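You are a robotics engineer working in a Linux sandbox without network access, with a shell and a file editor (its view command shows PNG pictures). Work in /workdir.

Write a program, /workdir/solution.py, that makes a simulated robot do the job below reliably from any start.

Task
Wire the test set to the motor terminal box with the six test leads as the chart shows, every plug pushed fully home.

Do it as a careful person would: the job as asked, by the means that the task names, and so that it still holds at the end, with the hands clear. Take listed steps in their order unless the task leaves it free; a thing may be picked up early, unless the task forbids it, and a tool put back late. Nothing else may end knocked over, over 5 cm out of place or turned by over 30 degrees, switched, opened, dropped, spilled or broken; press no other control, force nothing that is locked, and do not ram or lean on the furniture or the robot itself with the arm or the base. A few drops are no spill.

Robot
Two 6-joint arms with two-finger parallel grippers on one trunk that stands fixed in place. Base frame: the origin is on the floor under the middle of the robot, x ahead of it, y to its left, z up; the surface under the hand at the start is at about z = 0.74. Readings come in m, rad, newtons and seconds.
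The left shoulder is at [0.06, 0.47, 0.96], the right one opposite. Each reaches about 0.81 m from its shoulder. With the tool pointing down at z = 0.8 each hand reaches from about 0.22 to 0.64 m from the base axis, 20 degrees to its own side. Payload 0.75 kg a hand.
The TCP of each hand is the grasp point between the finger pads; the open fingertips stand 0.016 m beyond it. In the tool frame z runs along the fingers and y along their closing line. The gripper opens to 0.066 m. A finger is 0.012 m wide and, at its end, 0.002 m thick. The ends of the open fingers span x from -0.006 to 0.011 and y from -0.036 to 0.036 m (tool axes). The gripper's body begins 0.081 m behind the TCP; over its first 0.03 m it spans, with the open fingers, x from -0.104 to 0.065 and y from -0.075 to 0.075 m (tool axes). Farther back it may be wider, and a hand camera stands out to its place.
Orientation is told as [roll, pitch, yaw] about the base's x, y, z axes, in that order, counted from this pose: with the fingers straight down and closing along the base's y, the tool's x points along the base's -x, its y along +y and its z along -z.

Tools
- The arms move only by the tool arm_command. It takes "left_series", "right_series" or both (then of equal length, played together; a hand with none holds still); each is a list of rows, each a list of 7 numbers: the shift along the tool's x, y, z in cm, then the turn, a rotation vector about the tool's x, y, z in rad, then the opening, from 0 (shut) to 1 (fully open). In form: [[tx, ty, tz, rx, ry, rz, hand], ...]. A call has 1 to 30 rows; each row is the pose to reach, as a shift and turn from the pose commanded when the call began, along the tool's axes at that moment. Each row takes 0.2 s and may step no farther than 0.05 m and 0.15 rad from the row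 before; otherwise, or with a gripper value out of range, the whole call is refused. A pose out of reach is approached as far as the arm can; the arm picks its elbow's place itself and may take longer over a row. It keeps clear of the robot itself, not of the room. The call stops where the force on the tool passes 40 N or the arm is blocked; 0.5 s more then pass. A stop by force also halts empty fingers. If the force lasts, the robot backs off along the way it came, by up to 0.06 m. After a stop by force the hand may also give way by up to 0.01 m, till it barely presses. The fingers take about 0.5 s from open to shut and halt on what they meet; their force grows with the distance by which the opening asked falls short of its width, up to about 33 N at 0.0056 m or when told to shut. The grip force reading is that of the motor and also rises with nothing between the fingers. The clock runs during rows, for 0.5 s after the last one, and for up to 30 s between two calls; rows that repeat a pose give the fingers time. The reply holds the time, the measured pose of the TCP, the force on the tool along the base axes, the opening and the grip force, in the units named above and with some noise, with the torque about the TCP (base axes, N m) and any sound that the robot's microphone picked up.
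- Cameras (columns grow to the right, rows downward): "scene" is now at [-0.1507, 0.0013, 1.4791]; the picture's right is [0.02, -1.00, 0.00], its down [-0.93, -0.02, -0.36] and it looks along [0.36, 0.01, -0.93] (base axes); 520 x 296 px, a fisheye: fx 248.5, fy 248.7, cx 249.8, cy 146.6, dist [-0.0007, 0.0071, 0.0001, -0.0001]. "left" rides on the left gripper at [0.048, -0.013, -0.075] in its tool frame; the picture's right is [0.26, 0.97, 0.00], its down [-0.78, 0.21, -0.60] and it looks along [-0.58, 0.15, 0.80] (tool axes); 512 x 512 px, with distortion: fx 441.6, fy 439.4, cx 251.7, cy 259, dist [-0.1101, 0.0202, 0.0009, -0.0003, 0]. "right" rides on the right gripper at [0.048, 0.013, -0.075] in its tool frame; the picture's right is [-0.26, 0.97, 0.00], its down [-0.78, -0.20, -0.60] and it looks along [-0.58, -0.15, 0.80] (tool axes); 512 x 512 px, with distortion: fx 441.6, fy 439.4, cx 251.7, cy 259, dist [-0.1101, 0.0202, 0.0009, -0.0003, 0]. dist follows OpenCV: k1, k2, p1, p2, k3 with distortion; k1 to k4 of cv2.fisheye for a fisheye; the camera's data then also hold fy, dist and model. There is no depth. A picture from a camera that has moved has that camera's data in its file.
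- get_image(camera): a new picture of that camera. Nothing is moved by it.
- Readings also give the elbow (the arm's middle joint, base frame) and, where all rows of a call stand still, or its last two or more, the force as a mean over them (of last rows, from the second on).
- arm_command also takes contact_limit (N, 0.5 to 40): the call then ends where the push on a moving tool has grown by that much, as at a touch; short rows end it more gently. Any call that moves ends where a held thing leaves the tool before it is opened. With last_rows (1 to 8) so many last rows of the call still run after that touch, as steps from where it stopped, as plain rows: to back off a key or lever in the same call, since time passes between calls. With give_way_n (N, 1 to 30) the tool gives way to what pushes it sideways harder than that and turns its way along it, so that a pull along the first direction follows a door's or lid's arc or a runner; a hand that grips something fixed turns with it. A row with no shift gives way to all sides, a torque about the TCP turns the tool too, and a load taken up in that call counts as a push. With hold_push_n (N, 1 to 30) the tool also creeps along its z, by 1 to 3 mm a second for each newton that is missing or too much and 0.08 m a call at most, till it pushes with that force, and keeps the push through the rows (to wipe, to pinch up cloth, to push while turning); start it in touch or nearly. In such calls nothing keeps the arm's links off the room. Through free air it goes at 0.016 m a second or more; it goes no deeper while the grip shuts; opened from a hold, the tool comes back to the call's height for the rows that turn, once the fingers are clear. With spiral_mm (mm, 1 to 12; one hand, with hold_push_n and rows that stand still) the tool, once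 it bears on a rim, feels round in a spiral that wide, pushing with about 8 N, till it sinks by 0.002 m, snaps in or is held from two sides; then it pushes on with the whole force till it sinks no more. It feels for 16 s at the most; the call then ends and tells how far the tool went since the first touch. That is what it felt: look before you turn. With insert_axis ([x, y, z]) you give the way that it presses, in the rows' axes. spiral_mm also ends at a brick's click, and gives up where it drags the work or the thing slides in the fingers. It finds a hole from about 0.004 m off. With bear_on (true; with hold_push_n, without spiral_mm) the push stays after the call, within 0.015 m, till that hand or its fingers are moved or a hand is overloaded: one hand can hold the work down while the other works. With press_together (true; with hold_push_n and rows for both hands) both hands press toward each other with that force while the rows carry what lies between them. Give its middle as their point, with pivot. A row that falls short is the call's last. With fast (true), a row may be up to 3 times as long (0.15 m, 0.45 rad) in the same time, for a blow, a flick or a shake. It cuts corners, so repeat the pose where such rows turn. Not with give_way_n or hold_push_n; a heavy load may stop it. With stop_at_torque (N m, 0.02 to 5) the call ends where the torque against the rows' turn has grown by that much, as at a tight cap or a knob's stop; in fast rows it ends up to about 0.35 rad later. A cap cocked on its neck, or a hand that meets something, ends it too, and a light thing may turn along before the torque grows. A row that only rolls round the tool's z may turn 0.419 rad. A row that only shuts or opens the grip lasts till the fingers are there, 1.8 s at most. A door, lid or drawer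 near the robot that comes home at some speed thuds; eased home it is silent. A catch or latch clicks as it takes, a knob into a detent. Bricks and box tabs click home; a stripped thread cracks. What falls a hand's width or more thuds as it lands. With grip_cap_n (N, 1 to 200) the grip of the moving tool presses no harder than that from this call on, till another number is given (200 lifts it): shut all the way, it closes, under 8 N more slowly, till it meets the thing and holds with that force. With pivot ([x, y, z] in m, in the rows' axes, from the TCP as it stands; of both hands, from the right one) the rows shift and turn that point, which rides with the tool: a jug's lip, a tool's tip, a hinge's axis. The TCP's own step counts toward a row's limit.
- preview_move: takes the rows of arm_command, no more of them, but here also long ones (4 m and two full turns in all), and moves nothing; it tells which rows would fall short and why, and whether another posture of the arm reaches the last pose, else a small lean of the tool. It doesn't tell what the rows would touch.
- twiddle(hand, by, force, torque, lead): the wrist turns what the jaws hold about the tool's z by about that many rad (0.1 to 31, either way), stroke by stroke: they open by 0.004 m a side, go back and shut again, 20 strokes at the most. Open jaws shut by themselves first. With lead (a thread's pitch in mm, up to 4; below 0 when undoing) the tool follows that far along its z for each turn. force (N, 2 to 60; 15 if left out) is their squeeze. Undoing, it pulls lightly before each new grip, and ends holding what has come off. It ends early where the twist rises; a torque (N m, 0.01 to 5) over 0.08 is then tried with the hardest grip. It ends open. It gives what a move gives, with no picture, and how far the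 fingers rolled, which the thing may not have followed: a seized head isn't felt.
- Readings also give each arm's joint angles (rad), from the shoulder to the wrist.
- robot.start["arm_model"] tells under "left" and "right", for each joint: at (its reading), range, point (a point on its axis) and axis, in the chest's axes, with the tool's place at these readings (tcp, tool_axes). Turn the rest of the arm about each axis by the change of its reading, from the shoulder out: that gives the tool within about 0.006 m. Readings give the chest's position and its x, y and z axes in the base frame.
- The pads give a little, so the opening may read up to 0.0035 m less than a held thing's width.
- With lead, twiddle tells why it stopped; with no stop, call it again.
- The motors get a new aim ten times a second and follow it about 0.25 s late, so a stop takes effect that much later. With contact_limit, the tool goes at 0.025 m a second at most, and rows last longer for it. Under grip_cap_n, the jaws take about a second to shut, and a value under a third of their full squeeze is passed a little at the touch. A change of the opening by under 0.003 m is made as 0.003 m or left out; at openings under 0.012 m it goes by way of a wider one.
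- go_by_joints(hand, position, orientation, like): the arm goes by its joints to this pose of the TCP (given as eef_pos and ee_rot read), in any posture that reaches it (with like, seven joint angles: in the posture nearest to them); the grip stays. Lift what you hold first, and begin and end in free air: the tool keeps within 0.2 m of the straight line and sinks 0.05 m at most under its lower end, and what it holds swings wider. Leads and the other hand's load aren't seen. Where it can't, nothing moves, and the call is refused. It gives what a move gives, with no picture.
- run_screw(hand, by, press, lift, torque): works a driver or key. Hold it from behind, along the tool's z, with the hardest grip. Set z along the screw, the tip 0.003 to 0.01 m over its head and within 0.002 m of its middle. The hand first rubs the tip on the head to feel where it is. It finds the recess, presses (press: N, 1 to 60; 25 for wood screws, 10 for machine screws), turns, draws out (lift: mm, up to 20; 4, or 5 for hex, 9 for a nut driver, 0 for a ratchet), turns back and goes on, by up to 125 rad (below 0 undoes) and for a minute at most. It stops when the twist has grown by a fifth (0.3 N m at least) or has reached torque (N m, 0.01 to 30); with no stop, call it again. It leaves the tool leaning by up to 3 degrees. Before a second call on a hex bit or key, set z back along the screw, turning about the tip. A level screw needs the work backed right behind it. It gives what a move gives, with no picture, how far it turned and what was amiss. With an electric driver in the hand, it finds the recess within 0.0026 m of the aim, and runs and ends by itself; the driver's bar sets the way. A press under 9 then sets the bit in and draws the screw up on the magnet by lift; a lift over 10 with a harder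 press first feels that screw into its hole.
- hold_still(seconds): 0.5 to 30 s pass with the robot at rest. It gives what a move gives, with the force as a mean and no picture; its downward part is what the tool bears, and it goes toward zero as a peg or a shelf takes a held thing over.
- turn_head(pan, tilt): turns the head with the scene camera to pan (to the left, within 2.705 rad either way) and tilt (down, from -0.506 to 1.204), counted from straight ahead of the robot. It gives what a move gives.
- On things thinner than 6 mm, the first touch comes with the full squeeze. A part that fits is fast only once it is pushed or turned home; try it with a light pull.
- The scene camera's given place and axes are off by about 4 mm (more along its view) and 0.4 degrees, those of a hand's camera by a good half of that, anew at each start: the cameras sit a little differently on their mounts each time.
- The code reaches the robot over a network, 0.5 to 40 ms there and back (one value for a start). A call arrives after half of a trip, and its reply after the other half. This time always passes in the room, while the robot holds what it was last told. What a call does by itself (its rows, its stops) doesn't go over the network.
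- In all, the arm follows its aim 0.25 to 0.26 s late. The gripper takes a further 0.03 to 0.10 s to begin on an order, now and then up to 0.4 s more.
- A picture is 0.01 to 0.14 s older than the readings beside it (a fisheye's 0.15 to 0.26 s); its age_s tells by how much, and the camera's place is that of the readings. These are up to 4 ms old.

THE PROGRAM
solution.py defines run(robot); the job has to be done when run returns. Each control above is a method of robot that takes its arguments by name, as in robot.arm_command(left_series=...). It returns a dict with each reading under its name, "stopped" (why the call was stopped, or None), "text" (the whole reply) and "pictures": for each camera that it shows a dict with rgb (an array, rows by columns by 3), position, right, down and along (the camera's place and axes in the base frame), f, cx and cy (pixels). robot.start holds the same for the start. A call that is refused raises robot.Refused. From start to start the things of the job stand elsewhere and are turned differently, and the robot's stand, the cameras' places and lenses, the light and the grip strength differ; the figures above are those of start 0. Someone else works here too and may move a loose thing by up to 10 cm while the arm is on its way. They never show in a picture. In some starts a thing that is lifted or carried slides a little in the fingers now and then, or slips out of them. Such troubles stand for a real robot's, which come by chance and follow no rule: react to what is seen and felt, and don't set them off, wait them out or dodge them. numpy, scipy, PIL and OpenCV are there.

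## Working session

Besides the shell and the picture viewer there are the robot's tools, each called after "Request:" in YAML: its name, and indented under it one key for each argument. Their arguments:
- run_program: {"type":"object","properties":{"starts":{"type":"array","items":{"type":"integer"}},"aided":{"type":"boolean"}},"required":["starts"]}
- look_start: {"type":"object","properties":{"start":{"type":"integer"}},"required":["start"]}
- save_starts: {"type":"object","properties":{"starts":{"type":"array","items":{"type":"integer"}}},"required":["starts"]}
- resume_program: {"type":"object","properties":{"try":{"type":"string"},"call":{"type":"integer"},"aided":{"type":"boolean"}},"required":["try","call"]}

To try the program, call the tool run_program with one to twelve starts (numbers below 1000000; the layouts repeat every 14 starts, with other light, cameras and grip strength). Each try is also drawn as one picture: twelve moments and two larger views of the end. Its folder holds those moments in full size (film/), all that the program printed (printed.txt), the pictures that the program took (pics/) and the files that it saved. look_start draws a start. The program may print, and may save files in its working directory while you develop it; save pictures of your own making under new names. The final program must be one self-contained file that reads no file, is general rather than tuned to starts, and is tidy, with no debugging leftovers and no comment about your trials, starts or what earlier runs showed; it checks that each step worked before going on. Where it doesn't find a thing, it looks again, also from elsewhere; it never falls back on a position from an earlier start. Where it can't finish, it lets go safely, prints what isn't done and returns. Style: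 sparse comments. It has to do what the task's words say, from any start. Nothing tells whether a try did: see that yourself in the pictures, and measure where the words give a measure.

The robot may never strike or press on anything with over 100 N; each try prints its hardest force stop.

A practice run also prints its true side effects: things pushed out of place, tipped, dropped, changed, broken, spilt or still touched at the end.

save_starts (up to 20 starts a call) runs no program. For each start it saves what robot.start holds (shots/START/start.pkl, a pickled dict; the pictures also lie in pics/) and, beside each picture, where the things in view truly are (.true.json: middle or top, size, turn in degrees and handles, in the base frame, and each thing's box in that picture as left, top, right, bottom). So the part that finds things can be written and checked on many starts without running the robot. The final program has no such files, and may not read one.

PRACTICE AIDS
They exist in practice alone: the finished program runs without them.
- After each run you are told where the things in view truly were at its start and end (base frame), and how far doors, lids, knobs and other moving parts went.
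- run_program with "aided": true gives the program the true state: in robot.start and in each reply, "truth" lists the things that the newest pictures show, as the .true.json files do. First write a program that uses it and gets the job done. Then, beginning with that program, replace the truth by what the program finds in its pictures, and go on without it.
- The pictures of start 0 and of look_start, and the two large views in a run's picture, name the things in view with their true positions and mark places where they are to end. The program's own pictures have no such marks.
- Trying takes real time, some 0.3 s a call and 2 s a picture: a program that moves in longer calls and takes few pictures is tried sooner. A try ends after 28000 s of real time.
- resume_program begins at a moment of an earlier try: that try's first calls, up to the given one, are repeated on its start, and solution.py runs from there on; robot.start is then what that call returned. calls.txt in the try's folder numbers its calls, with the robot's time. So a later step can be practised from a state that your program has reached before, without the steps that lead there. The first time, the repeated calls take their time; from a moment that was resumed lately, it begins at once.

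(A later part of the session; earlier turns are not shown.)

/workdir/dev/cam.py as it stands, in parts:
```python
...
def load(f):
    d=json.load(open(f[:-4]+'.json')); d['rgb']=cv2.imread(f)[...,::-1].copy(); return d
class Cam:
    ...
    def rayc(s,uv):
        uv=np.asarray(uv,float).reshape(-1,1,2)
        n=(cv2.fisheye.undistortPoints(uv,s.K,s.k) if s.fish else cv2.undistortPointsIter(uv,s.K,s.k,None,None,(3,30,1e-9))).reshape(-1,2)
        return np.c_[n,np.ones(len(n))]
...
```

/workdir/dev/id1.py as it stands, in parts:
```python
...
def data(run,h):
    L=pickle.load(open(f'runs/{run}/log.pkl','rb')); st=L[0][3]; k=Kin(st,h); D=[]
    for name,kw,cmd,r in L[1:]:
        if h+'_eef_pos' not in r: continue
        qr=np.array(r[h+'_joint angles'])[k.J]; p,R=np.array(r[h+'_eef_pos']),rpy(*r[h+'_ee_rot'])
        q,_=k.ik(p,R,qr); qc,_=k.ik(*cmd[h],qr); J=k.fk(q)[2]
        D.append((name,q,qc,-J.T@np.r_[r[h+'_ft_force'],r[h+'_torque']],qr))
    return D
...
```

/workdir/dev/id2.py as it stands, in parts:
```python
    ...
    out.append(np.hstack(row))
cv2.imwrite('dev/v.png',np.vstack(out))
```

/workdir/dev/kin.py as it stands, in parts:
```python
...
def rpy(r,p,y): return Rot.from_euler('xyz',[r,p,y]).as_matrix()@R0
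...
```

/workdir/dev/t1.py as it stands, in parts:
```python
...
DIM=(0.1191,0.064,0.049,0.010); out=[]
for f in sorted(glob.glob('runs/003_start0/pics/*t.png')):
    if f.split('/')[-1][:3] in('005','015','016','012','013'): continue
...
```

```bash
cd /workdir; python3 - <<'E'
import sys; sys.path.insert(0,'dev')
from kin import *; import pickle
np.set_printoptions(linewidth=220,suppress=True)
for run in('004_start1',):
  L=pickle.load(open(f'runs/{run}/log.pkl','rb'))
  for h in('left','right'):
    for a,b in zip(L[:-1],L[1:]):
        if b[0]=='hold_still':
            d=lambda k:((np.array(b[3][h+k])-a[3][h+k])*1e3).round(1)
            print(h,b[1]['seconds'],d('_eef_pos'),d('_ee_rot'),d('_joint angles'))
E
```

```text
left 1.0 [ 0.5 -0.4  0.4] [ 0. -3.  0.] [ 0.  0.  0.  0. -5. -1.  4.]
left 3.0 [ 0.1 -0.6  0.1] [-2.  0.  0.] [ 2.  1.  0. -2.  0.  0.  0.]
left 1.0 [0.  0.2 0.1] [0. 0. 0.] [0. 0. 0. 2. 0. 0. 0.]
left 3.0 [-0.2  0.5  0.1] [0. 0. 0.] [-2. -2.  0.  0.  0.  0.  0.]
left 1.0 [ 0.   0.3 -0.3] [ 2.  0. -2.] [0. 0. 0. 0. 0. 2. 0.]
left 3.0 [ 0.   0.1 -0.3] [0. 0. 0.] [ 0.  0.  0.  0. -2.  0.  0.]
left 1.0 [-0.2  0.2 -0.4] [ 2.  0. -1.] [ 0.  0.  0.  0. -1.  0.  0.]
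left 3.0 [-0.5  0.2 -0.7] [ 2.  1. -2.] [0. 2. 0. 2. 0. 1. 0.]
left 1.0 [ 0.7 -0.6  1.6] [-4. -2.  2.] [ 0.  0.  0. -2.  0.  0.  0.]
left 3.0 [ 0.8 -0.4  0.9] [-3. -1.  1.] [ 0. -1.  0. -2.  0.  0.  0.]
left 1.0 [0.4 0.  0.1] [ 0. -1.  3.] [ 0.  0.  0. -2.  0.  0.  0.]
left 3.0 [ 0.4 -0.2  0.7] [-2. -1.  1.] [-2.  0.  0. -2.  0.  0.  0.]
left 1.0 [ 0.  -0.1  0. ] [0. 0. 0.] [0. 2. 0. 0. 0. 0. 0.]
left 3.0 [ 0.  -0.2 -0.2] [ 1.  1. -2.] [2. 0. 0. 0. 0. 0. 0.]
right 1.0 [0.1 0.2 0.1] [-1.  0. -1.] [0. 0. 0. 0. 0. 0. 2.]
right 3.0 [0.1 0.3 0.1] [2. 0. 0.] [0. 0. 0. 0. 0. 0. 0.]
right 1.0 [0.  0.2 0.2] [0. 0. 0.] [ 2. -2.  0.  0.  0.  0.  0.]
right 3.0 [0.1 0.4 0.3] [1. 0. 0.] [0. 0. 0. 0. 0. 0. 0.]
right 1.0 [-0.7 -0.6 -0.5] [-2.  1.  2.] [0. 0. 0. 2. 0. 0. 0.]
right 3.0 [-0.4 -0.1 -0.1] [0. 0. 0.] [ 0.  0.  0.  2. -1.  0.  0.]
right 1.0 [-1.  -0.5 -0.4] [-2.  5. -2.] [ 0.  0.  0.  0.  7.  5. -4.]
right 3.0 [0.1 0.3 0.3] [0. 0. 0.] [ 0. -2.  0.  0.  0.  0.  0.]
right 1.0 [0.3 0.2 0.4] [0. 0. 0.] [0. 0. 0. 0. 2. 0. 0.]
right 3.0 [0.7 0.3 0.9] [ 1. -2. -1.] [ 0. -2.  0. -1.  0.  0.  0.]
right 1.0 [0.2 0.1 0.7] [ 2.  1. -2.] [ 0.  0.  0. -2. -2.  0.  0.]
right 3.0 [0.6 0.3 0.5] [ 2. -2.  0.] [0. 0. 0. 0. 0. 0. 0.]
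right 1.0 [-0.2 -0.1  0. ] [0. 0. 0.] [0. 0. 0. 0. 0. 0. 0.]
right 3.0 [-0.3  0.   0.2] [0. 0. 1.] [0. 0. 0. 2. 0. 0. 2.]
```

```bash
mkdir -p /workdir/src; cd /workdir; cat > src/a_head.py <<'E'
"""Wire the test set to the motor terminal box as the hook-up chart shows."""
import itertools

import cv2
import numpy as np
from scipy import ndimage as ndi
from scipy.optimize import least_squares, linear_sum_assignment
from scipy.spatial.transform import Rotation

TABLE = 0.74
SIDE = {"left": 1, "right": -1}
JAW = 0.066

# Panel frame: origin mid socket row, x into the box, y to the left, z up.
SOCKET_STEP, SOCKET_HEIGHT, RING = 0.038, 0.055, 0.010
FACE_HALF, FACE_TOP, FACE_BOTTOM = 0.119, 0.064, 0.049
BOX_HALF, BOX_HEIGHT, BOX_DEPTH = 0.125, 0.125, 0.125

# Plug frame: origin mid body, x towards the pin, z up.
BODY_HALF, BODY_RADIUS, PIN_END, PIN_RADIUS, BOOT_END = 0.0165, 0.0065, 0.0325, 0.002, -0.0295

rad = np.radians


class Setback(Exception):
    """A step did not work out; the job may try it another way."""


# ---------------------------------------------------------------- geometry

def pose(position=(0, 0, 0), rotation=None):
    T = np.eye(4)
    T[:3, 3] = position
    if rotation is not None:
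        T[:3, :3] = rotation
    return T


def inv(T):
    return pose(-T[:3, :3].T @ T[:3, 3], T[:3, :3].T)


def apply(T, points):
    return np.asarray(points, float) @ T[:3, :3].T + T[:3, 3]


def turn(vector):
    return cv2.Rodrigues(np.array(vector, float))[0]


def turn_of(R):
    return Rotation.from_matrix(R[:3, :3]).as_rotvec()


def nudge(x):
    return pose(x[:3], turn(x[3:6]))


def gap(A, B):
    """Shift and turn from pose A to pose B, in the outer axes."""
    return np.r_[B[:3, 3] - A[:3, 3], turn_of(B[:3, :3] @ A[:3, :3].T)]


def blend(A, B, share):
    d = gap(A, B) * share
    return pose(A[:3, 3] + d[:3], turn(d[3:]) @ A[:3, :3])


def shifted(T, shift):
    return pose(T[:3, 3] + shift, T[:3, :3])


def flat(x, y, z, yaw):
    return pose((x, y, z), turn((0, 0, yaw)))


def yaw_of(T):
    return np.arctan2(T[1, 0], T[0, 0])


def wrap(angle):
    return (angle + np.pi) % (2 * np.pi) - np.pi


DOWN = np.diag([-1.0, 1.0, -1.0])


def tool_axes(lean, yaw=0.0):
    """Fingers down, then leaning so that they point ahead, then yawed."""
    return turn((0, 0, yaw)) @ turn((0, -lean, 0)) @ DOWN


# ---------------------------------------------------------------- pictures

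class View:
    """A picture with its lens and the camera's pose."""

    def __init__(self, data):
        self.rgb = np.asarray(data["rgb"])[..., :3].astype(np.float32)
        axes = np.array([data["right"], data["down"], data["along"]], float).T
        self.told = pose(data["position"], Rotation.from_matrix(axes).as_matrix())
        self.pose = self.told
        self.K = np.array([[data["f"], 0, data["cx"]], [0, data.get("fy", data["f"]), data["cy"]], [0, 0, 1.0]])
        self.dist = np.array(data.get("dist", np.zeros(5)), float)
        self.fisheye = data.get("model") == "fisheye"
        self.free = np.ones(self.rgb.shape[:2], np.float32)

    def lens(self, X):
        depth = np.maximum(X[..., 2], 1e-3)
        x, y, k = X[..., 0] / depth, X[..., 1] / depth, self.dist
        r2 = x * x + y * y
        if self.fisheye:
            r = np.sqrt(r2) + 1e-9
            t = np.arctan(r)
            g = t * np.polyval([k[3], k[2], k[1], k[0], 1], t * t) / r
            u, v = x * g, y * g
        else:
            g = np.polyval([k[4], k[1], k[0], 1], np.minimum(r2, 2))
            u = x * g + 2 * k[2] * x * y + k[3] * np.minimum(r2 + 2 * x * x, 6)
            v = y * g + 2 * k[3] * x * y + k[2] * np.minimum(r2 + 2 * y * y, 6)
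        return np.stack([u * self.K[0, 0] + self.K[0, 2], v * self.K[1, 1] + self.K[1, 2]], -1)

    def pixels(self, points):
        return self.lens(apply(inv(self.pose), points))

    def rays(self, uv):
        n = cv2.undistortPointsIter(np.asarray(uv, float).reshape(-1, 1, 2), self.K, self.dist, None, None, (3, 20, 1e-6))
        return np.c_[n.reshape(-1, 2), np.ones(len(n))]


def sample(image, uv):
    uv = np.clip(uv, -1e4, 1e4).astype(np.float32)
    if uv.ndim == 2:
        return sample(image, uv[None])[0]
    return cv2.remap(image, uv[..., 0], uv[..., 1], cv2.INTER_LINEAR)


def blur(image, sigma):
    return cv2.GaussianBlur(image, (0, 0), sigma)


def correlate(image, template, mask=None):
    score = cv2.matchTemplate(image, template, cv2.TM_CCOEFF_NORMED, mask=mask)
    score[~np.isfinite(score) | (np.abs(score) > 1.01)] = 0
    return score


def peak_offset(before, at, after):
    return np.clip(0.5 * (before - after) / np.minimum(before - 2 * at + after, -1e-9), -1, 1)


def peak(score):
    """Column, row and height of the highest value, to a fraction of a cell."""
    r, c = np.unravel_index(score.argmax(), score.shape)
    dc = peak_offset(*score[r, c - 1:c + 2]) if 0 < c < score.shape[1] - 1 else 0
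    dr = peak_offset(*score[r - 1:r + 2, c]) if 0 < r < score.shape[0] - 1 else 0
    return c + dc, r + dr, score[r, c]


E
cat > dev/fing.py <<'E'
import sys; sys.path.insert(0,'dev')
from cam import *
P='runs/003_start0/pics/'
out=[]
for n in('012_left','015_left','013_right','016_right'):
    im=cv2.imread(P+n+'.png'); im=(255*(im/255.)**0.55).astype(np.uint8)
    im=cv2.resize(im,None,fx=1.5,fy=1.5,interpolation=cv2.INTER_CUBIC)
    for g in range(0,512,50):
        im[int(g*1.5),::6]=(255,0,255); im[::6,int(g*1.5)]=(255,0,255)
        cv2.putText(im,str(g),(int(g*1.5)+2,12),0,0.4,(0,255,255),1); cv2.putText(im,str(g),(2,int(g*1.5)+12),0,0.4,(0,255,255),1)
    out.append(im)
cv2.imwrite('dev/v.png',np.hstack(out[:2]))
E
python3 dev/fing.py
```

```text
(no output)
```

View /workdir/dev/v.png

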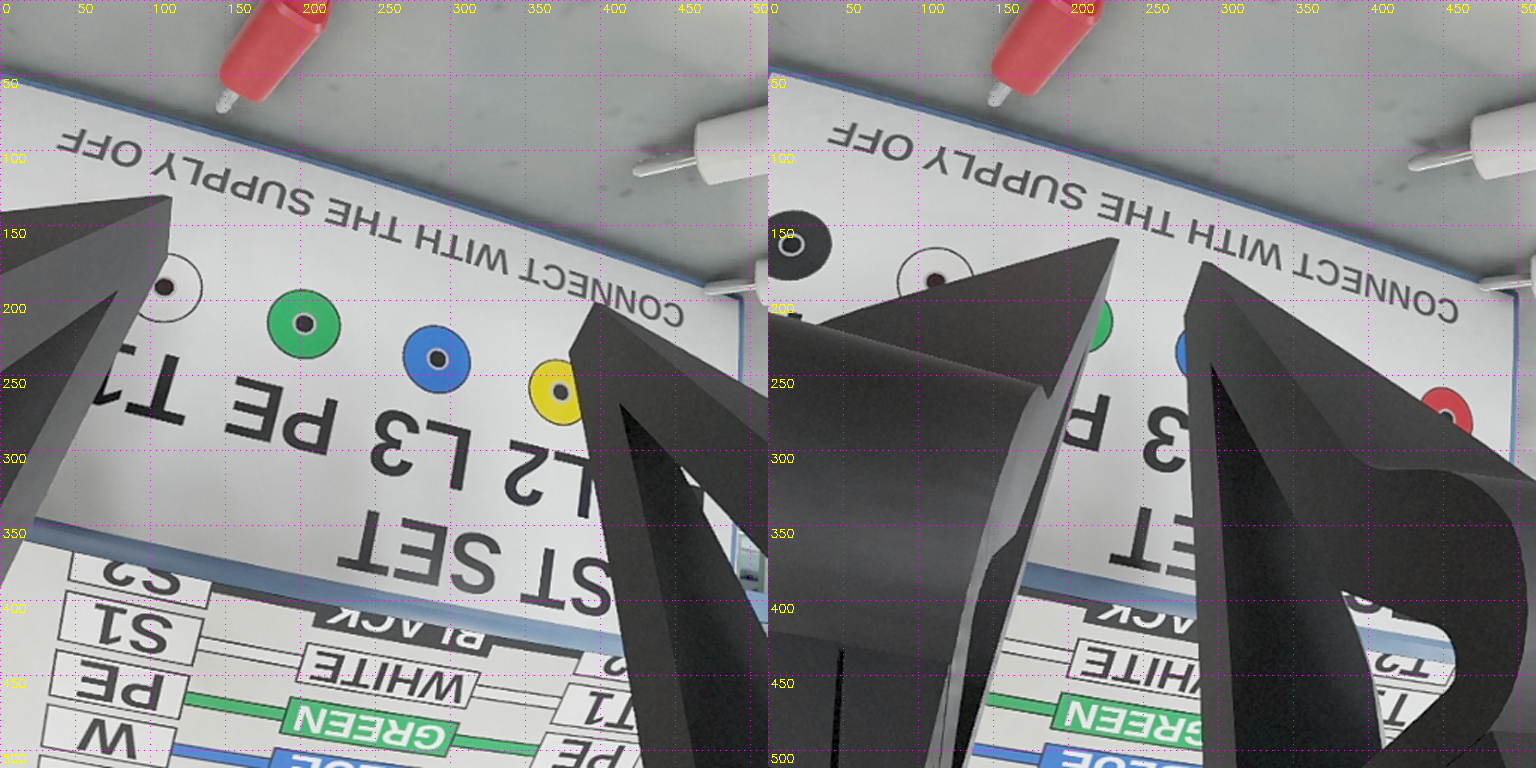

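```bash
cd /workdir; python3 - <<'E'
import sys; sys.path.insert(0,'dev')
from cam import *; from kin import rpy
np.set_printoptions(suppress=True,precision=1,linewidth=200)
L=pickle.load(open('runs/003_start0/log.pkl','rb'))
c=Cam(load('runs/003_start0/pics/012_left.png'))
r=[l[3] for l in L if l[0]=='arm_command'][3]
p,R=np.array(r['left_eef_pos']),rpy(*r['left_ee_rot'])
o=R.T@(c.p-p); Rc=R.T@c.R; print(o*1e3,Rc.round(4).tolist())
def ray(uv): return Rc@c.rayc(uv)[0]
def tri(a,b,s):
    oa=o-[0,s*0.033,0]; ob=o-[0,s*0.00645,0]
    t=np.linalg.lstsq(np.c_[ray(a),-ray(b)],ob-oa,rcond=None)[0]
    return (oa+t[0]*ray(a))*1e3,(ob+t[1]*ray(b))*1e3
print('A',tri((114,131.5),(234,159),-1)); print('B',tri((396,202),(290,174),1)); print('B2',tri((380,236),(277.5,211),1))
def line(a1,a2,b1,b2,s):
    oa=o-[0,s*0.033,0]; ob=o-[0,s*0.00645,0]
    na=np.cross(ray(a1),ray(a2)); nb=np.cross(ray(b1),ray(b2))
    return [np.linalg.solve(np.array([na,nb,[0,0,1]]),[na@oa,nb@ob,z])*1e3 for z in(0.016,0,-0.02,-0.04)]
print('B far inner edge',line((380,236),(430,510),(277.5,211),(292,510),1))
print('B near outer edge',line((401,204),(511,278),(295,175),(511,320),1))
print('A near outer edge',line((108,130),(0,142),(229,158),(33,215),-1))
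print('A far inner',line((112,169),(0,392),(223,198),(122,510),-1))
for uv in [(33,215),(183,257),(0,208)]:
    d=ray(uv); print(uv,[ (o+d*(z-o[2])/d[2]+[0,0.00645,0])*1e3 for z in (-0.02,-0.03,-0.04)])
E
```

```text
[ 47.1 -12.  -74.5] [[0.2529, -0.7752, -0.5788], [0.9675, 0.2035, 0.1501], [0.0014, -0.598, 0.8015]]
A (array([ 7.2,  0.7, 16.6]), array([ 7.2,  0.7, 16.6]))
B (array([ 6.5,  0.9, 16.6]), array([ 6.8,  0.9, 16.7]))
B2 (array([-3. ,  0.8, 15.6]), array([-2.7,  0.8, 15.8]))
B far inner edge [array([-3.1,  0.9, 16. ]), array([-9. ,  2.6,  0. ]), array([-16.4,   4.8, -20. ]), array([-23.8,   7. , -40. ])]
B near outer edge [array([ 2.1, 16.1, 16. ]), array([-3.8, 48.4,  0. ]), array([-11.1,  88.9, -20. ]), array([-18.5, 129.4, -40. ])]
A near outer edge [array([ 7.5, -0.3, 16. ]), array([10.6, -7.7,  0. ]), array([ 14.4, -17. , -20. ]), array([ 18.3, -26.3, -40. ])]
A far inner [array([-3.7,  0.4, 16. ]), array([-10.8,  -1.6,   0. ]), array([-19.8,  -4.2, -20. ]), array([-28.7,  -6.8, -40. ])]
(33, 215) [array([  7.5, -28.5, -20. ]), array([ 14.8, -24.3, -30. ]), array([ 22.1, -20.1, -40. ])]
(183, 257) [array([  5.5,  -5.6, -20. ]), array([ 13.1,  -5.6, -30. ]), array([ 20.8,  -5.6, -40. ])]
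(0, 208) [array([  7.5, -33.4, -20. ]), array([ 14.8, -28.3, -30. ]), array([ 22.1, -23.2, -40. ])]
```

```bash
cd /workdir; python3 - <<'E'
import sys; sys.path.insert(0,'dev')
from cam import *; from kin import rpy
np.set_printoptions(suppress=True,precision=2,linewidth=200)
out={'left':[],'right':[]}
for i in range(14):
    s=pickle.load(open(f'shots/{i}/start.pkl','rb')); o=[]
    for h in('left','right'):
        c=Cam(s['pictures'][h]); p,R=np.array(s[h+'_eef_pos']),rpy(*s[h+'_ee_rot'])
        o+= [R.T@(c.p-p)*1e3, Rot.from_matrix(R.T@c.R).as_rotvec(degrees=True)]
        im=(255*(c.rgb/255.)**0.6).astype(np.uint8)
        out[h].append(np.vstack([im[105:195,75:165],im[170:260,350:440]]) if h=='left' else np.vstack([im[170:260,60:150],im[105:195,350:440]]))
    if i<5: print(*o)
cv2.imwrite('dev/v.png',np.vstack([np.hstack(out[h]) for h in out])[...,::-1])
E
```

```text
[ 47.11 -12.36 -74.9 ] [-31.3  -23.96  72.57] [ 48.24  12.78 -75.81] [-25.85 -33.32 100.89]
[ 47.02 -13.02 -75.08] [-31.25 -23.93  72.45] [ 47.79  13.34 -75.84] [-25.76 -33.25 100.82]
[ 48.8  -12.85 -75.02] [-31.22 -24.08  72.42] [ 47.69  12.04 -76.04] [-25.64 -33.47 100.74]
[ 47.54 -13.71 -75.18] [-31.18 -23.99  72.29] [ 47.14  12.94 -75.87] [-25.62 -33.4  100.69]
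[ 46.93 -12.03 -74.88] [-30.99 -23.97  72.41] [ 48.06  13.04 -76.01] [-25.52 -33.36 100.73]
```

View /workdir/dev/v.png

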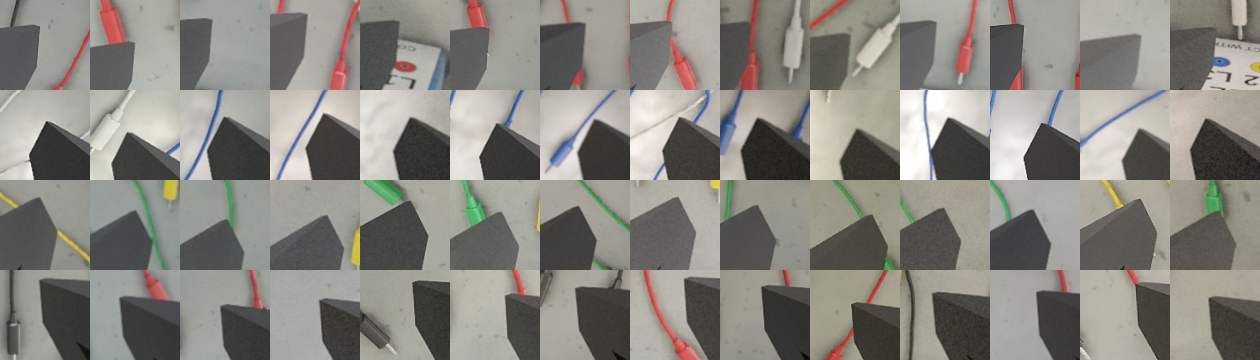

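```bash
cd /workdir; cat > src/b_fit.py <<'E'
# ---------------------------------------------------------------- fitting models to pictures

def solve_pose(view, T, points, found, normals, prior, spread, about, noise=1.0):
    """Robustly move T (thing in the camera frame) till its points lie on the lines found.

    spread tells how far T may stray from the prior, along and around the axes of the frame `about`.
    """
    def residuals(M):
        stray = gap(np.eye(4), inv(about) @ M @ inv(prior) @ about)
        return ((view.lens(apply(M, points)) - found) * normals).sum(1) / noise, stray / spread

    moves = [about @ nudge(step) @ inv(about) for step in np.eye(6) * 1e-5]
    for width in (8, 4, 2, 1, 1, 1):
        miss, stray = residuals(T)
        r = np.r_[miss, stray]
        J = np.array([np.concatenate(residuals(M @ T)) - r for M in moves]).T / 1e-5
        weight = np.r_[1 / (1 + (miss / width) ** 2), np.ones(6)]
        T = about @ nudge(-np.linalg.solve(J.T * weight @ J, J.T * weight @ r)) @ inv(about) @ T
    return T, np.abs(residuals(T)[0]) * noise


def outline(view, T, corners, spacing=3.0):
    """Points along the silhouette of a convex solid, with their outward normals in the picture."""
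    uv = view.lens(apply(T, corners))
    ring = cv2.convexHull(uv.astype(np.float32), returnPoints=False).ravel()
    ring = np.r_[ring, ring[0]]
    steps = np.diff(uv[ring], axis=0)
    run = np.r_[0, np.cumsum(np.linalg.norm(steps, axis=1) + 1e-9)]
    at = np.arange(spacing / 2, run[-1], spacing)
    points = np.stack([np.interp(at, run, corners[ring, k]) for k in range(3)], 1)
    side = steps[np.searchsorted(run, at) - 1]
    normals = np.c_[side[:, 1], -side[:, 0]] / np.linalg.norm(side, axis=1, keepdims=True)
    normals *= np.sign(((view.lens(apply(T, points)) - uv.mean(0)) * normals).sum(1, keepdims=True))
    return points, normals


def find_edges(view, image, uv, normals, reach, polarity=0):
    """The strongest edge within reach along each normal: its place and strength (0 where hidden).

    polarity 1 asks for an edge that gets darker outward, -1 for brighter, 0 for any change of colour.
    """
    step = max(0.5, reach / 16)
    offsets = np.arange(-reach - 2 * step, reach + 2.1 * step, step)
    line = uv[:, None] + normals[:, None] * offsets[None, :, None]
    along = normals[:, None, ::-1] * [1, -1]
    profile = sum(sample(image, line + k * along) for k in (-1, 0, 1)) / 3
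    slope = ndi.gaussian_filter1d(profile, max(1.0, 0.8 / step), axis=1, order=1) / step
    slope = np.maximum(-polarity * slope, 0) if polarity else np.sqrt((slope ** 2).mean(2))
    seen = sample(view.free, line) > 0.99
    rated = slope * np.exp(-0.5 * (offsets / reach) ** 2) * seen
    crest = (slope[:, 1:-1] >= slope[:, :-2]) & (slope[:, 1:-1] >= slope[:, 2:])
    k = (rated[:, 1:-1] * crest).argmax(1) + 1
    i = np.arange(len(k))
    shift = offsets[k] + step * peak_offset(slope[i, k - 1], slope[i, k], slope[i, k + 1])
    usable = crest[i, k - 1] & seen[i, k - 1] & seen[i, k + 1] & seen[:, len(offsets) // 2]
    return uv + normals * shift[:, None], slope[i, k] * usable


def finger_corners(side, opening, back=-0.045):
    """The wedge of one finger in the tool frame."""
    points = []
    for z in np.linspace(0.0165, back, 5):
        up = 0.0165 - z
        for x in (0.007 + 0.195 * up, -0.0038 - 0.41 * up):
            points += [(x, side * (opening / 2 + out), z) for out in (0, 0.0012 + 0.46 * up)]
    return np.array(points)


def hide_fingers(view, mount, opening, margin=3):
    mask = np.zeros(view.free.shape, np.uint8)
    for side in (1, -1):
        base = [(x, side * (opening / 2 + out), z) for x, out, z in ((0.0145, 0, -0.03), (0.0145, 0.045, -0.03), (-0.01, 0.045, -0.03), (0.02, 0, -0.05), (-0.02, 0.04, -0.05))]
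        for corners in (finger_corners(side, opening), np.array(base)):
            uv = view.lens(apply(inv(mount), corners))
            cv2.fillConvexPoly(mask, cv2.convexHull(uv.round().astype(np.int32)), 1)
    view.free = 1 - cv2.dilate(mask, np.ones((2 * margin + 1,) * 2, np.uint8)).astype(np.float32)


def fit_mount(views, mount, opening):
    """Where the camera really sits on its hand, from the fingertips in these pictures."""
    view, prior = views[0], inv(mount)
    bare = View.__new__(View)
    bare.free = np.ones_like(view.free)
    image = np.mean([np.log(v.rgb.mean(2) + 20) for v in views], 0) * 100
    T = prior
    for reach in (22, 10, 4, 2):
        parts = [outline(view, T, finger_corners(side, opening), 2.0) for side in (1, -1)]
        points, normals = (np.vstack(x) for x in zip(*parts))
        found, strength = find_edges(bare, image, view.lens(apply(T, points)), normals, reach, -1)
        keep = (points[:, 2] > -0.004) & (strength > 2)
        T, miss = solve_pose(view, T, points[keep], found[keep], normals[keep], prior, np.r_[[0.003] * 3, [2e-4] * 3], np.eye(4))
    return inv(T), np.mean(miss < 1.5) if keep.sum() > 60 else 0


E
cat > src/c_panel.py <<'E'
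# ---------------------------------------------------------------- the two socket panels

def on_face(right, down):
    right, down = np.broadcast_arrays(right, down)
    return np.stack([np.zeros(right.shape), -right, -down], -1)


def face_grid(cell, pad=0.0):
    right = np.arange(-BOX_HALF - pad, BOX_HALF + pad + cell / 2, cell)
    down = np.arange(SOCKET_HEIGHT - BOX_HEIGHT - pad, SOCKET_HEIGHT + pad + cell / 2, cell)
    return on_face(right[None, :], down[:, None])


SOCKETS = on_face((np.arange(6) - 2.5) * SOCKET_STEP, 0.0)


def spot_boxes(scene):
    """Rough poses of the two panels from the head camera, the left one first."""
    cell = 0.004
    grid = face_grid(cell, cell)
    right, down = -grid[..., 1], -grid[..., 2]
    model = np.where((np.abs(right) < FACE_HALF) & (down > -FACE_TOP) & (down < FACE_BOTTOM), 1.0, 0.4)
    for socket in SOCKETS:
        model[np.linalg.norm(grid - socket, axis=-1) < RING] = 0.25
        model[(np.abs(right + socket[1]) < 0.012) & (np.abs(down + 0.025) < 0.009)] = 0.55
    model = blur(model.astype(np.float32), 0.8)
    grey, along, hits = scene.rgb.min(2), np.arange(-0.65, 0.65, cell), []
    strip = on_face(along[None, :], down[:, :1])
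    for yaw in rad(np.arange(-24, 24.1, 1.5)):
        for x in np.arange(0.38, 0.72, 0.004):
            T = flat(x, 0, TABLE + SOCKET_HEIGHT, yaw)
            score = correlate(sample(grey, scene.pixels(apply(T, strip))), model)[0]
            for k in np.flatnonzero((score == ndi.maximum_filter1d(score, 21)) & (score > 0.4)):
                hits.append((score[k], T @ pose((0, right[0, 0] - along[k], 0))))
    chosen = []
    for score, T in sorted(hits, key=lambda hit: -hit[0]):
        if all(np.linalg.norm(T[:2, 3] - other[:2, 3]) > 0.22 for other in chosen):
            dbg("box", score, T[:3, 3], np.degrees(yaw_of(T)))
            chosen.append(T)
        if len(chosen) == 2:
            return sorted(chosen, key=lambda T: -T[1, 3])
    return None


class Panel:
    """One box's face. Once learnt from a picture, it tells where a hand camera really is."""

    CELL = 0.0005

    def __init__(self, T):
        self.pose = T
        self.print = None

    def find_row(self, view, T):
        grid = face_grid(0.001, 0.07)
        grey = sample(view.rgb.min(2), view.lens(apply(T, grid)))
        r = np.hypot(*np.mgrid[-15:16, -15:16])
        rings = (np.where(r < 2.5, 0, np.where(r < 10, 0.35, 1)), np.where(r < 2.5, 0, np.where(np.abs(r - 10) < 0.6, 0.5, 1)))
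        score = np.max([correlate(grey, blur(ring.astype(np.float32), 1), (r < 14).astype(np.float32)) for ring in rings], 0)
        score = np.pad(score.clip(0, 1), 15) ** 2
        wide, best = cv2.dilate(score, np.ones((5, 5))), (0, None)
        for step, slant in itertools.product(np.arange(33, 44, 0.8), rad(np.arange(-10, 10.1, 1))):
            row = np.outer((np.arange(6) - 2.5) * step, (np.sin(slant), np.cos(slant))).round().astype(int)
            total = sum(np.roll(wide, -d, (0, 1)) for d in row)
            if total.max() > best[0]:
                best = total.max(), row + np.unravel_index(total.argmax(), total.shape)
        if best[0] < 2.2 or (best[1] < 5).any() or (best[1] > np.array(score.shape) - 6).any():
            return None
        cells = [(r - 4, c - 4) + np.array(peak(score[r - 4:r + 5, c - 4:c + 5])[1::-1]).round().astype(int) for r, c in best[1]]
        return view.lens(apply(T, [grid[r, c] for r, c in cells]))

    def learn(self, view):
        """Fit the rings and the face's rim in a picture of the whole face, and keep its print."""
        prior = inv(view.pose) @ self.pose
        row = self.find_row(view, prior)
        if row is None:
            return False
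        spread = np.r_[[0.03] * 3, [0.05] * 3]
        T, _ = solve_pose(view, prior, np.vstack([SOCKETS] * 2), np.vstack([row] * 2), np.repeat(np.eye(2), 6, 0), prior, spread, prior)
        angle = np.linspace(0, 2 * np.pi, 20, endpoint=False)
        spokes = on_face(np.cos(angle), np.sin(angle))
        across, upright = np.linspace(-0.11, 0.11, 40), np.linspace(-0.055, 0.04, 20)
        parts = [(socket + RING * spokes, -spokes) for socket in SOCKETS]
        parts += [(on_face(across, -FACE_TOP), (0, 0, 1)), (on_face(across, FACE_BOTTOM), (0, 0, -1)),
                  (on_face(-FACE_HALF, upright), (0, 1, 0)), (on_face(FACE_HALF, upright), (0, -1, 0))]
        points = np.vstack([p for p, _ in parts])
        outward = np.vstack([np.broadcast_to(n, p.shape) for p, n in parts])
        part = np.concatenate([[k] * len(p) for k, (p, _) in enumerate(parts)])
        grey = view.rgb.min(2)
        for reach in (4, 2.5, 1.5):
            uv = view.lens(apply(T, points))
            tangent = view.lens(apply(T, points + 1e-4 * np.cross(outward, (1, 0, 0)))) - uv
            normals = tangent[:, ::-1] * [1, -1] / np.linalg.norm(tangent, axis=1, keepdims=True)
            normals *= np.sign(((view.lens(apply(T, points + 1e-4 * outward)) - uv) * normals).sum(1, keepdims=True))
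            found, strength = find_edges(view, grey, uv, normals, reach, 1)
            filled = sample(grey, view.lens(apply(T, points + 0.004 * outward))) < 0.8 * sample(grey, uv - 3 * normals)
            keep = (strength > 4) & (filled | (part >= 6))
            T, miss = solve_pose(view, T, points[keep], found[keep], normals[keep], prior, spread, prior, 0.4)
        hit = np.bincount(part[keep][miss < 0.8], minlength=10) / np.bincount(part)
        grid = view.lens(apply(T, face_grid(self.CELL)))
        shown = sample(view.free, grid[12:-12, 12:-12]).mean()
        dbg("learn", hit, np.median(miss), shown)
        if (hit[:6] > 0.5).sum() < 5 or hit[6:8].min() < 0.4 or hit[8:].min() < 0.3 or shown < 0.985:
            return False
        self.colours = sample(view.rgb, grid)
        self.print = blur(sample(view.rgb.mean(2), grid), 0.8)
        self.seen_as = T
        corner = cv2.cornerMinEigenVal(self.print, 21)
        self.marks = [(r, c) for r in range(28, self.print.shape[0] - 28, 14) for c in range(28, self.print.shape[1] - 28, 14)
                      if corner[r, c] > 0.08 * corner.max()]
        return True

    def track(self, view):
        """The panel's pose in the camera frame, or None if too little of it shows."""
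        prior = T = inv(view.pose) @ self.pose
        if inv(T)[0, 3] > -0.03:
            return None
        grey, pad = view.rgb.mean(2), 32
        grid = face_grid(self.CELL, pad * self.CELL)
        uv = view.lens(apply(T, grid[pad + 16:-pad - 16:3, pad + 16:-pad - 16:3]))
        shown = (sample(view.free, uv) > 0.99).astype(np.float32)
        if shown.mean() < 0.12:
            return None
        detail = lambda image: image - blur(image, 6)
        whole = np.pad(detail(blur(self.print, 2)[1::3, 1::3]), 12)
        level = blur(sample(grey, uv) * shown, 6) / (blur(shown, 6) + 1e-6)
        c, r, _ = peak(correlate(whole, blur((sample(grey, uv) - level) * shown, 0.7)))
        T = T @ pose(-on_face((c - 17) * 3 * self.CELL, (r - 17) * 3 * self.CELL))
        for reach, least in ((14, 0.7), (4, 0.8)):
            uv = view.lens(apply(T, grid))
            image = blur(sample(grey, uv), 1.0)
            shown = cv2.erode((sample(view.free, uv) > 0.99).astype(np.uint8), np.ones((25, 25), np.uint8))
            points, found = [], []
            for r, c in self.marks:
                if not shown[r + pad, c + pad]:
                    continue
                window = image[r + pad - 14 - reach:r + pad + 15 + reach, c + pad - 14 - reach:c + pad + 15 + reach]
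                dc, dr, score = peak(correlate(window, self.print[r - 14:r + 15, c - 14:c + 15]))
                if score > least and 0 < dc < 2 * reach and 0 < dr < 2 * reach:
                    points.append(grid[r + pad, c + pad])
                    found.append(points[-1] + on_face((dc - reach) * self.CELL, (dr - reach) * self.CELL))
            if len(points) < 10:
                return None
            points, found = np.array(points), view.lens(apply(T, found))
            T, miss = solve_pose(view, T, np.vstack([points] * 2), np.vstack([found] * 2), np.repeat(np.eye(2), len(points), 0),
                                 prior, np.r_[[0.005] * 3, [0.02] * 3], np.eye(4), 0.6)
        good = np.hypot(*miss.reshape(2, -1)) < 1.2
        dbg("track", len(points), good.sum(), np.median(miss), gap(prior, T) * 1e3)
        if good.sum() < 10 or good.mean() < 0.5 or np.ptp(points[good], axis=0)[1:].min() < 0.02:
            return None
        return T


E
cat > src/d_arm.py <<'E'
# ---------------------------------------------------------------- arms

class Arm:
    """One arm. Poses given to it are true ones: it allows for its joints' offsets, droop and friction."""

    JOINTS = [0, 1, 3, 4, 5, 6]
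    FRICTION = np.array([0.0065, 0.013, 0.008, 0.002, 0.002, 0.003])

    def __init__(self, robot, name):
        self.robot, self.name, self.side = robot, name, SIDE[name]
        start = robot.start
        model, chest = start["arm_model"][name], pose(start["chest position"], np.array(start["chest axes"]).T)
        self.zero = np.array(model["at"])[self.JOINTS]
        self.limits = np.array(model["range"])[self.JOINTS]
        self.points = apply(chest, model["point"])[self.JOINTS]
        self.axes = np.array(model["axis"])[self.JOINTS] @ chest[:3, :3].T
        self.axes /= np.linalg.norm(self.axes, axis=1, keepdims=True)
        self.home = chest @ pose(model["tcp"], Rotation.from_matrix(np.array(model["tool_axes"]).T).as_matrix())
        self.offset = np.zeros(6)
        self.trim = np.zeros((2, 6))
        self.read(start)
        self.told_mount = self.mount = inv(self.reading) @ View(start["pictures"][name]).told
        self.grip = min(1.0, self.opening / JAW)
        self.resync()

    def forward(self, q):
        """Tool pose, Jacobian and joint positions."""
        T, axes, points = np.eye(4), [], []
        for axis, point, angle in zip(self.axes, self.points, q - self.zero):
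            axes.append(T[:3, :3] @ axis)
            points.append(T[:3, :3] @ point + T[:3, 3])
            R = turn(axis * angle)
            T = T @ pose(point - R @ point, R)
        T, axes, points = T @ self.home, np.array(axes), np.array(points)
        return T, np.vstack([np.cross(axes, T[:3, 3] - points).T, axes.T]), points

    def inverse(self, T, q):
        q = np.array(q, float)
        for _ in range(40):
            now, J, _ = self.forward(q)
            miss = gap(now, T)
            if np.abs(miss).max() < 2e-6:
                break
            step = np.linalg.solve(J.T @ J + 1e-6 * np.eye(6), J.T @ miss)
            q += step / max(1, np.abs(step).max() / 0.3)
        return q, np.abs(miss).max() < 1e-3

    def droop(self, q):
        """How far the aim must lead each joint to bear the arm's weight."""
        T, _, points = self.forward(q)
        out = np.cross(self.axes[0] * np.sign(self.axes[0, 2]), turn(self.axes[0] * (q[0] - self.zero[0])) @ self.axes[1]) * -1
        elbow, wrist, tool = ((p - points[1]) @ out for p in (points[2], points[4], T[:3, 3]))
        return np.array([0, -0.012 * elbow - 0.028 * wrist - 0.008 * tool, -0.022 * (wrist - elbow) - 0.006 * (tool - elbow), 0, 0, 0])

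    def read(self, reply):
        name = self.name
        self.reading = pose(reply[name + "_eef_pos"], Rotation.from_euler("xyz", reply[name + "_ee_rot"]).as_matrix() @ DOWN)
        joints = np.array(reply[name + "_joint angles"])[self.JOINTS]
        self.q, solved = self.inverse(self.reading, joints)
        if not solved or np.abs(self.q - joints).max() > 0.05:
            self.q = joints
        self.opening, self.force = reply[name + "_opening"], np.array(reply[name + "_ft_force"])

    def resync(self):
        self.aim = self.forward(self.q + self.droop(self.q))[0]

    @property
    def tool(self):
        return self.forward(self.q + self.offset)[0]

    def look(self):
        view = View(self.robot.get_image(camera=self.name)["pictures"][self.name])
        self.reading = view.told @ inv(self.told_mount)
        q, solved = self.inverse(self.reading, self.q)
        if solved and np.abs(q - self.q).max() < 0.05:
            self.q = q
        view.pose = self.tool @ self.mount
        view.opening = self.opening
        hide_fingers(view, self.mount, self.opening)
        dbg_view(self, view)
        return view

    def correct(self, view, camera):
        """Take a camera pose that was measured in a picture as the true one."""
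        view.pose = camera
        for _ in range(3):
            T, J, _ = self.forward(self.q + self.offset)
            J = J * np.r_[1, 1, 1, 0.1, 0.1, 0.1][:, None]
            miss = gap(T, camera @ inv(self.mount)) * np.r_[1, 1, 1, 0.1, 0.1, 0.1]
            self.offset += np.linalg.solve(J.T @ J + 1e-6 * np.eye(6), J.T @ miss - 1e-6 * self.offset)

    def send(self, aims, grip=None, **options):
        """Play commanded poses as rows; tells why the arm stopped, if it did."""
        self.grip = self.grip if grip is None else grip
        for first in range(0, len(aims), 30):
            batch = [inv(self.aim) @ T for T in aims[first:first + 30]]
            rows = [[*(100 * T[:3, 3]).tolist(), *turn_of(T).tolist(), float(self.grip)] for T in batch]
            self.reply = self.robot.arm_command(**{self.name + "_series": rows}, **options)
            self.aim = self.aim @ batch[-1]
            self.read(self.reply)
            dbg_move(self, options)
            if self.reply["stopped"]:
                self.resync()
                return self.reply["stopped"]
        return None

    def lead(self, q, way):
        """The aim's lead on each joint that just slides it the given way (-1, 0 or 1)."""
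        edges = self.droop(q) + self.trim + np.outer((-1, 1), self.FRICTION)
        return edges.mean(0) + way * (edges[1] - edges[0]) / 2

    def move(self, *goals, grip=None, step=0.04, rest=0, **options):
        """Go through true tool poses in straight lines."""
        path = [self.tool]
        for goal in goals:
            d, first = gap(path[-1], goal), path[-1]
            count = int(max(np.linalg.norm(d[:3]) / step, np.linalg.norm(d[3:]) / 0.11)) + 1
            path += [blend(first, goal, (k + 1) / count) for k in range(count)]
        joints, aims = [self.q], []
        for T in path[1:]:
            q, solved = self.inverse(T, joints[-1] + self.offset)
            if not solved:
                raise Setback(f"the {self.name} hand cannot reach {T[:3, 3].round(2)}")
            joints.append(q - self.offset)
            way = np.clip((joints[-1] - joints[-2]) / 0.002, -1, 1)
            aims.append(self.forward(joints[-1] + self.lead(joints[-1], way))[0])
        stopped = self.send(self.spaced(aims) + aims[-1:] * rest, grip, **options)
        if not stopped and not options:
            self.learn_friction(joints[-2], joints[-1])
        return stopped

    def spaced(self, aims):
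        rows = [self.aim]
        for T in aims:
            d, first = gap(rows[-1], T), rows[-1]
            count = int(max(np.linalg.norm(d[:3]) / 0.048, np.linalg.norm(d[3:]) / 0.14)) + 1
            rows += [blend(first, T, (k + 1) / count) for k in range(count)]
        return rows[1:]

    def learn_friction(self, before, wanted):
        slid = wanted - before
        for j in np.flatnonzero(np.abs(slid) > 0.002):
            change = np.clip(wanted[j] - self.q[j], -0.01, 0.01)
            self.trim[:, j] += 0.25 * change
            self.trim[int(slid[j] > 0), j] += 0.25 * change
        self.trim = self.trim.clip(-0.04, 0.04)

    def set_grip(self, width, rest=2):
        self.send([self.aim] * rest, min(1.0, width / JAW))

    def aimed_at(self, target, distance, lean, yaw, through=(0, 0, 0.016)):
        """The tool pose that shows the target at this distance, in line with a point of the tool."""
        eye = self.mount[:3, 3]
        ray = (through - eye) / np.linalg.norm(through - eye)
        R = tool_axes(lean, yaw)
        return pose(target - R @ (eye + distance * ray), R)


E
cat > dev/dbg.py <<'E'
import pickle as _pk, time as _tm
_LOG, _EV, _N = [], [], [0]
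def _fmt(x):
    if isinstance(x, np.ndarray): return np.array2string(x, precision=4 if np.abs(x).max(initial=0) < 1 else 1, suppress_small=True, max_line_width=300)
    if isinstance(x, (float, np.floating)): return "%.4g" % x
    return str(x)
def dbg(*a):
    s = " ".join(_fmt(x) for x in a); _LOG.append("[%d] %s" % (_N[0], s))
    if globals().get("ECHO"): print(s)
def dbg_view(arm, view):
    _EV.append(dict(kind="view", n=_N[0], arm=arm.name, pose=view.pose.copy(), mount=arm.mount.copy(), opening=arm.opening, q=arm.q.copy(), offset=arm.offset.copy()))
def dbg_move(arm, options):
    r = arm.reply
    _EV.append(dict(kind="move", n=_N[0], arm=arm.name, aim=arm.aim.copy(), q=arm.q.copy(), options=options, stopped=r["stopped"], force=arm.force, tool=arm.tool, opening=arm.opening))
    extra = [l for l in r["text"].split("\n") if not l.startswith(("left_", "right_", "time_s", "chest", "head pan", "left joints", "right joints"))]
    dbg("  mv", arm.name, arm.tool[:3, 3], "q", arm.q.round(2).tolist(), "lag", (arm.aim[:3, 3] - arm.reading[:3, 3]) * 1e3, "F", arm.force, "op", arm.opening, r["stopped"] or "", *extra)
def dbg_data(kind, **kw):
    _EV.append(dict(kind=kind, n=_N[0], **kw))
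class _Spy:
    def __init__(s, r): s._r = r; s.start = r.start; s.Refused = r.Refused; s.truth = r.start.get("truth")
    def __getattr__(s, k):
        f = getattr(s._r, k)
        def g(**kw):
            if k != "preview_move": _N[0] += 1
            r = f(**kw)
            if r.get("truth"): s.truth = r["truth"]; _EV.append(dict(kind="truth", n=_N[0], truth=r["truth"]))
            return r
        return g
def dbg_save():
    open("log.txt", "w").write("\n".join(_LOG) + "\n"); _pk.dump(_EV, open("ev.pkl", "wb"))
E
cat > dev/lib.py <<'E'
import glob, json, pickle, os
os.chdir('/workdir')
for _f in sorted(glob.glob('src/[a-e]*.py'))+['dev/dbg.py']: exec(compile(open(_f).read(),_f,'exec'))
np.set_printoptions(suppress=True,precision=4,linewidth=200)
def load(f):
    d=json.load(open(f[:-4]+'.json')); d['rgb']=cv2.imread(f)[...,::-1].copy(); return d
class Fake:
    def __init__(s,i): s.start=pickle.load(open(f'shots/{i}/start.pkl','rb'))
def save(im,f='dev/v.png'): cv2.imwrite(f,np.clip(im,0,255).astype(np.uint8)[...,::-1])
def tile(ims,cols):
    H=max(i.shape[0] for i in ims);W=max(i.shape[1] for i in ims)
    ims=[np.pad(i,((0,H-i.shape[0]),(0,W-i.shape[1]),(0,0))) for i in ims]
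    while len(ims)%cols: ims.append(np.zeros_like(ims[0]))
    return np.vstack([np.hstack(ims[i:i+cols]) for i in range(0,len(ims),cols)])
E
cat > dev/t2.py <<'E'
exec(open('/workdir/dev/lib.py').read()); ECHO=True
import time
t=time.time(); B=spot_boxes(View(load('runs/003_start0/pics/003_scene.png'))); print(time.time()-t)
out=[]
for h,b,names in(('left',B[0],['008','012','015','038','041']),('right',B[1],['006','009','013','016','039','042'])):
    a=Arm(Fake(0),h); print('droop',a.droop(a.q), a.droop(np.array([.91,.57,1.7,-1,.64,1.67])))
    vs=[View(load(f'runs/003_start0/pics/{n}_{h}.png')) for n in ['000']+names]
    m,q=fit_mount([v for v,n in zip(vs,['000']+names) if n not in('015','016')],a.mount,0.0659); print('mount',m[:3,3],a.mount[:3,3],q)
    print(fit_mount(vs[:1],a.mount,0.0659)[0][:3,3])
    P=Panel(b); hide_fingers(vs[0],m,0.0659); print(P.learn(vs[0]))
    if P.print is None: continue
    for v,n in zip(vs[1:],names):
        hide_fingers(v,m,0.0129 if n in('015','016') else 0.0659)
        t=time.time(); T=P.track(v); 
        if T is not None: W=v.pose@T; print('   ',n,W[:3,3],np.degrees(turn_of(W)).round(2),round(time.time()-t,2))
        if n in('012','015','013','016'): out.append(v.rgb*(1+(1-v.free[...,None])*np.array([2,0,0])))
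save(tile(out,4))
E
python3 dev/t2.py
```

```text
box 0.7751 [0.548 0.141 0.795] 0
box 0.7464 [ 0.548 -0.131  0.795] 0
2.728917360305786
droop [ 0.     -0.0156 -0.0082  0.      0.      0.    ] [ 0.     -0.0191 -0.0069  0.      0.      0.    ]
mount [ 0.0463 -0.0124 -0.0729] [ 0.0471 -0.0124 -0.0749] 0.8148148148148148
[ 0.0461 -0.0121 -0.0722]
learn [1. 1. 1. 1. 0. 1. 1. 1. 1. 1.] 0.07257 1
True
track 108 108 0.07507 [ -6.9   2.3  -8.7 -32.9 -17.9  38. ]
    008 [0.5419 0.1334 0.8009] [ 2.11 -1.71 -1.41] 0.12
track 83 83 0.1072 [ -9.4   1.6 -10.6 -32.4 -24.9  35.1]
    012 [0.54   0.1307 0.8007] [ 1.97 -1.78 -1.57] 0.09
track 28 28 0.1002 [ -9.7   1.6 -10.3 -17.3 -22.2  38.8]
    015 [0.5403 0.1304 0.8006] [ 2.05 -0.89 -1.6 ] 0.06
track 95 95 0.08497 [ -4.3  -3.4  -7.2 -15.   15.1  50.4]
    038 [0.5401 0.1375 0.7978] [ 2.56 -1.16 -1.39] 0.1
track 115 115 0.0691 [-12.   -9.9  -8.    7.5 -15.3  50.5]
    041 [0.5334 0.1322 0.7911] [ 2.2  -0.5  -2.06] 0.11
droop [ 0.     -0.0176 -0.0083  0.      0.      0.    ] [ 0.     -0.0191 -0.0069  0.      0.      0.    ]
mount [ 0.0412  0.0125 -0.0686] [ 0.0482  0.0128 -0.0758] 0.828996282527881
[ 0.0415  0.0126 -0.0695]
learn [1. 1. 1. 1. 1. 1. 1. 1. 1. 1.] 0.1 1
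True
track 63 63 0.07919 [  2.   -1.6 -17.2 -17.7  19.3  -7.4]
    006 [ 0.5324 -0.126   0.8009] [-0.2  -1.14  1.04] 0.08
track 58 58 0.09123 [  3.   -2.8 -19.2 -12.5  23.9  -6. ]
    009 [ 0.5299 -0.1246  0.7992] [-0.06 -0.92  1.29] 0.08
track 47 47 0.1303 [  3.7  -3.8 -21.4  -6.5  28.1  -4.3]
    013 [ 0.5274 -0.1234  0.7974] [ 0.04 -0.66  1.53] 0.07
track 97 97 0.1019 [  0.7  -7.8 -15.1 -19.    0.4 -20.8]
    039 [ 0.5318 -0.1321  0.8001] [-0.71 -1.19  0.82] 0.11
track 68 68 0.08566 [  7.2  -6.8 -17.5  -8.6  13.5 -25.3]
    042 [ 0.528  -0.1297  0.7971] [-0.76 -0.92  1.23] 0.08
```

```bash
cd /workdir; cat > dev/t3.py <<'E'
exec(open('/workdir/dev/lib.py').read())
out=[]
for h,names in(('left',['008','012','038','041','015']),('right',['006','009','013','039','016'])):
    a=Arm(Fake(0),h)
    vs=[View(load(f'runs/003_start0/pics/{n}_{h}.png')) for n in names]
    m,q=fit_mount(vs[:4],a.mount,0.0659); print(m[:3,3],q, fit_mount(vs[4:],m,0.0129)[0][:3,3])
    for v,o in((vs[1],0.0659),(vs[4],0.0129)):
        im=255*(v.rgb/255)**0.6
        for s in(1,-1):
            p,n=outline(v,inv(m),finger_corners(s,o),5)
            for u in v.lens(apply(inv(m),p)): cv2.circle(im,tuple(u.round().astype(int)),1,(255,0,0),-1)
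        out.append(im[80:400])
save(tile(out,4))
for i in range(14):
    o=[]
    for h in('left','right'):
        f=Fake(i); a=Arm(f,h); m,q=fit_mount([View(f.start['pictures'][h])],a.mount,a.opening); o+=[((m[:3,3]-a.mount[:3,3])@a.mount[:3,:3]*1e3).round(1),round(q,2)]
    print(*o)
E
python3 dev/t3.py
```

```text
[ 0.0464 -0.0125 -0.0731] 0.8009259259259259 [ 0.0451 -0.0122 -0.0702]
[ 0.0412  0.0125 -0.0685] 0.8233082706766918 [ 0.0377  0.011  -0.0597]
[-0.  -0.7  2.8] 0.75 [1.5 1.5 9. ] 0.83
[ 0.3 -2.4 -4.5] 0.8 [ 0.9 -0.5  2.8] 0.89
[0.9 0.6 7.9] 0.87 [ 1.1 -2.6  2.4] 0.81
[0.  0.4 9.2] 0.81 [-2.8 -1.9  3.9] 0.8
[-1.8 -0.1  3.5] 0.83 [-2.2  1.7  7.6] 0.82
[-0.9 -0.5  2.3] 0.78 [-0.9 -1.   6.9] 0.84
[-1.8 -0.6  6.1] 0.77 [0.6 0.2 5.8] 0.8
[-1.7  0.5  5.9] 0.79 [-0.6  1.7  7.3] 0.85
[1.9 0.5 5.6] 0.88 [ 2.  -1.2  8.7] 0.85
[-1.4 -2.2  5.5] 0.85 [-0.9 -0.8 -1.6] 0.81
[ 0.1 -0.5  6.6] 0.8 [ 1.3 -0.2  2.5] 0.69
[ 0.5 -2.   7.9] 0.87 [-0.1 -1.5  9.1] 0.85
[-5.  -2.6  3.5] 0.84 [-1.5  1.8  5.4] 0.77
[-0.8  0.7 -1.8] 0.73 [ 1.4 -0.7  3.8] 0.8
```

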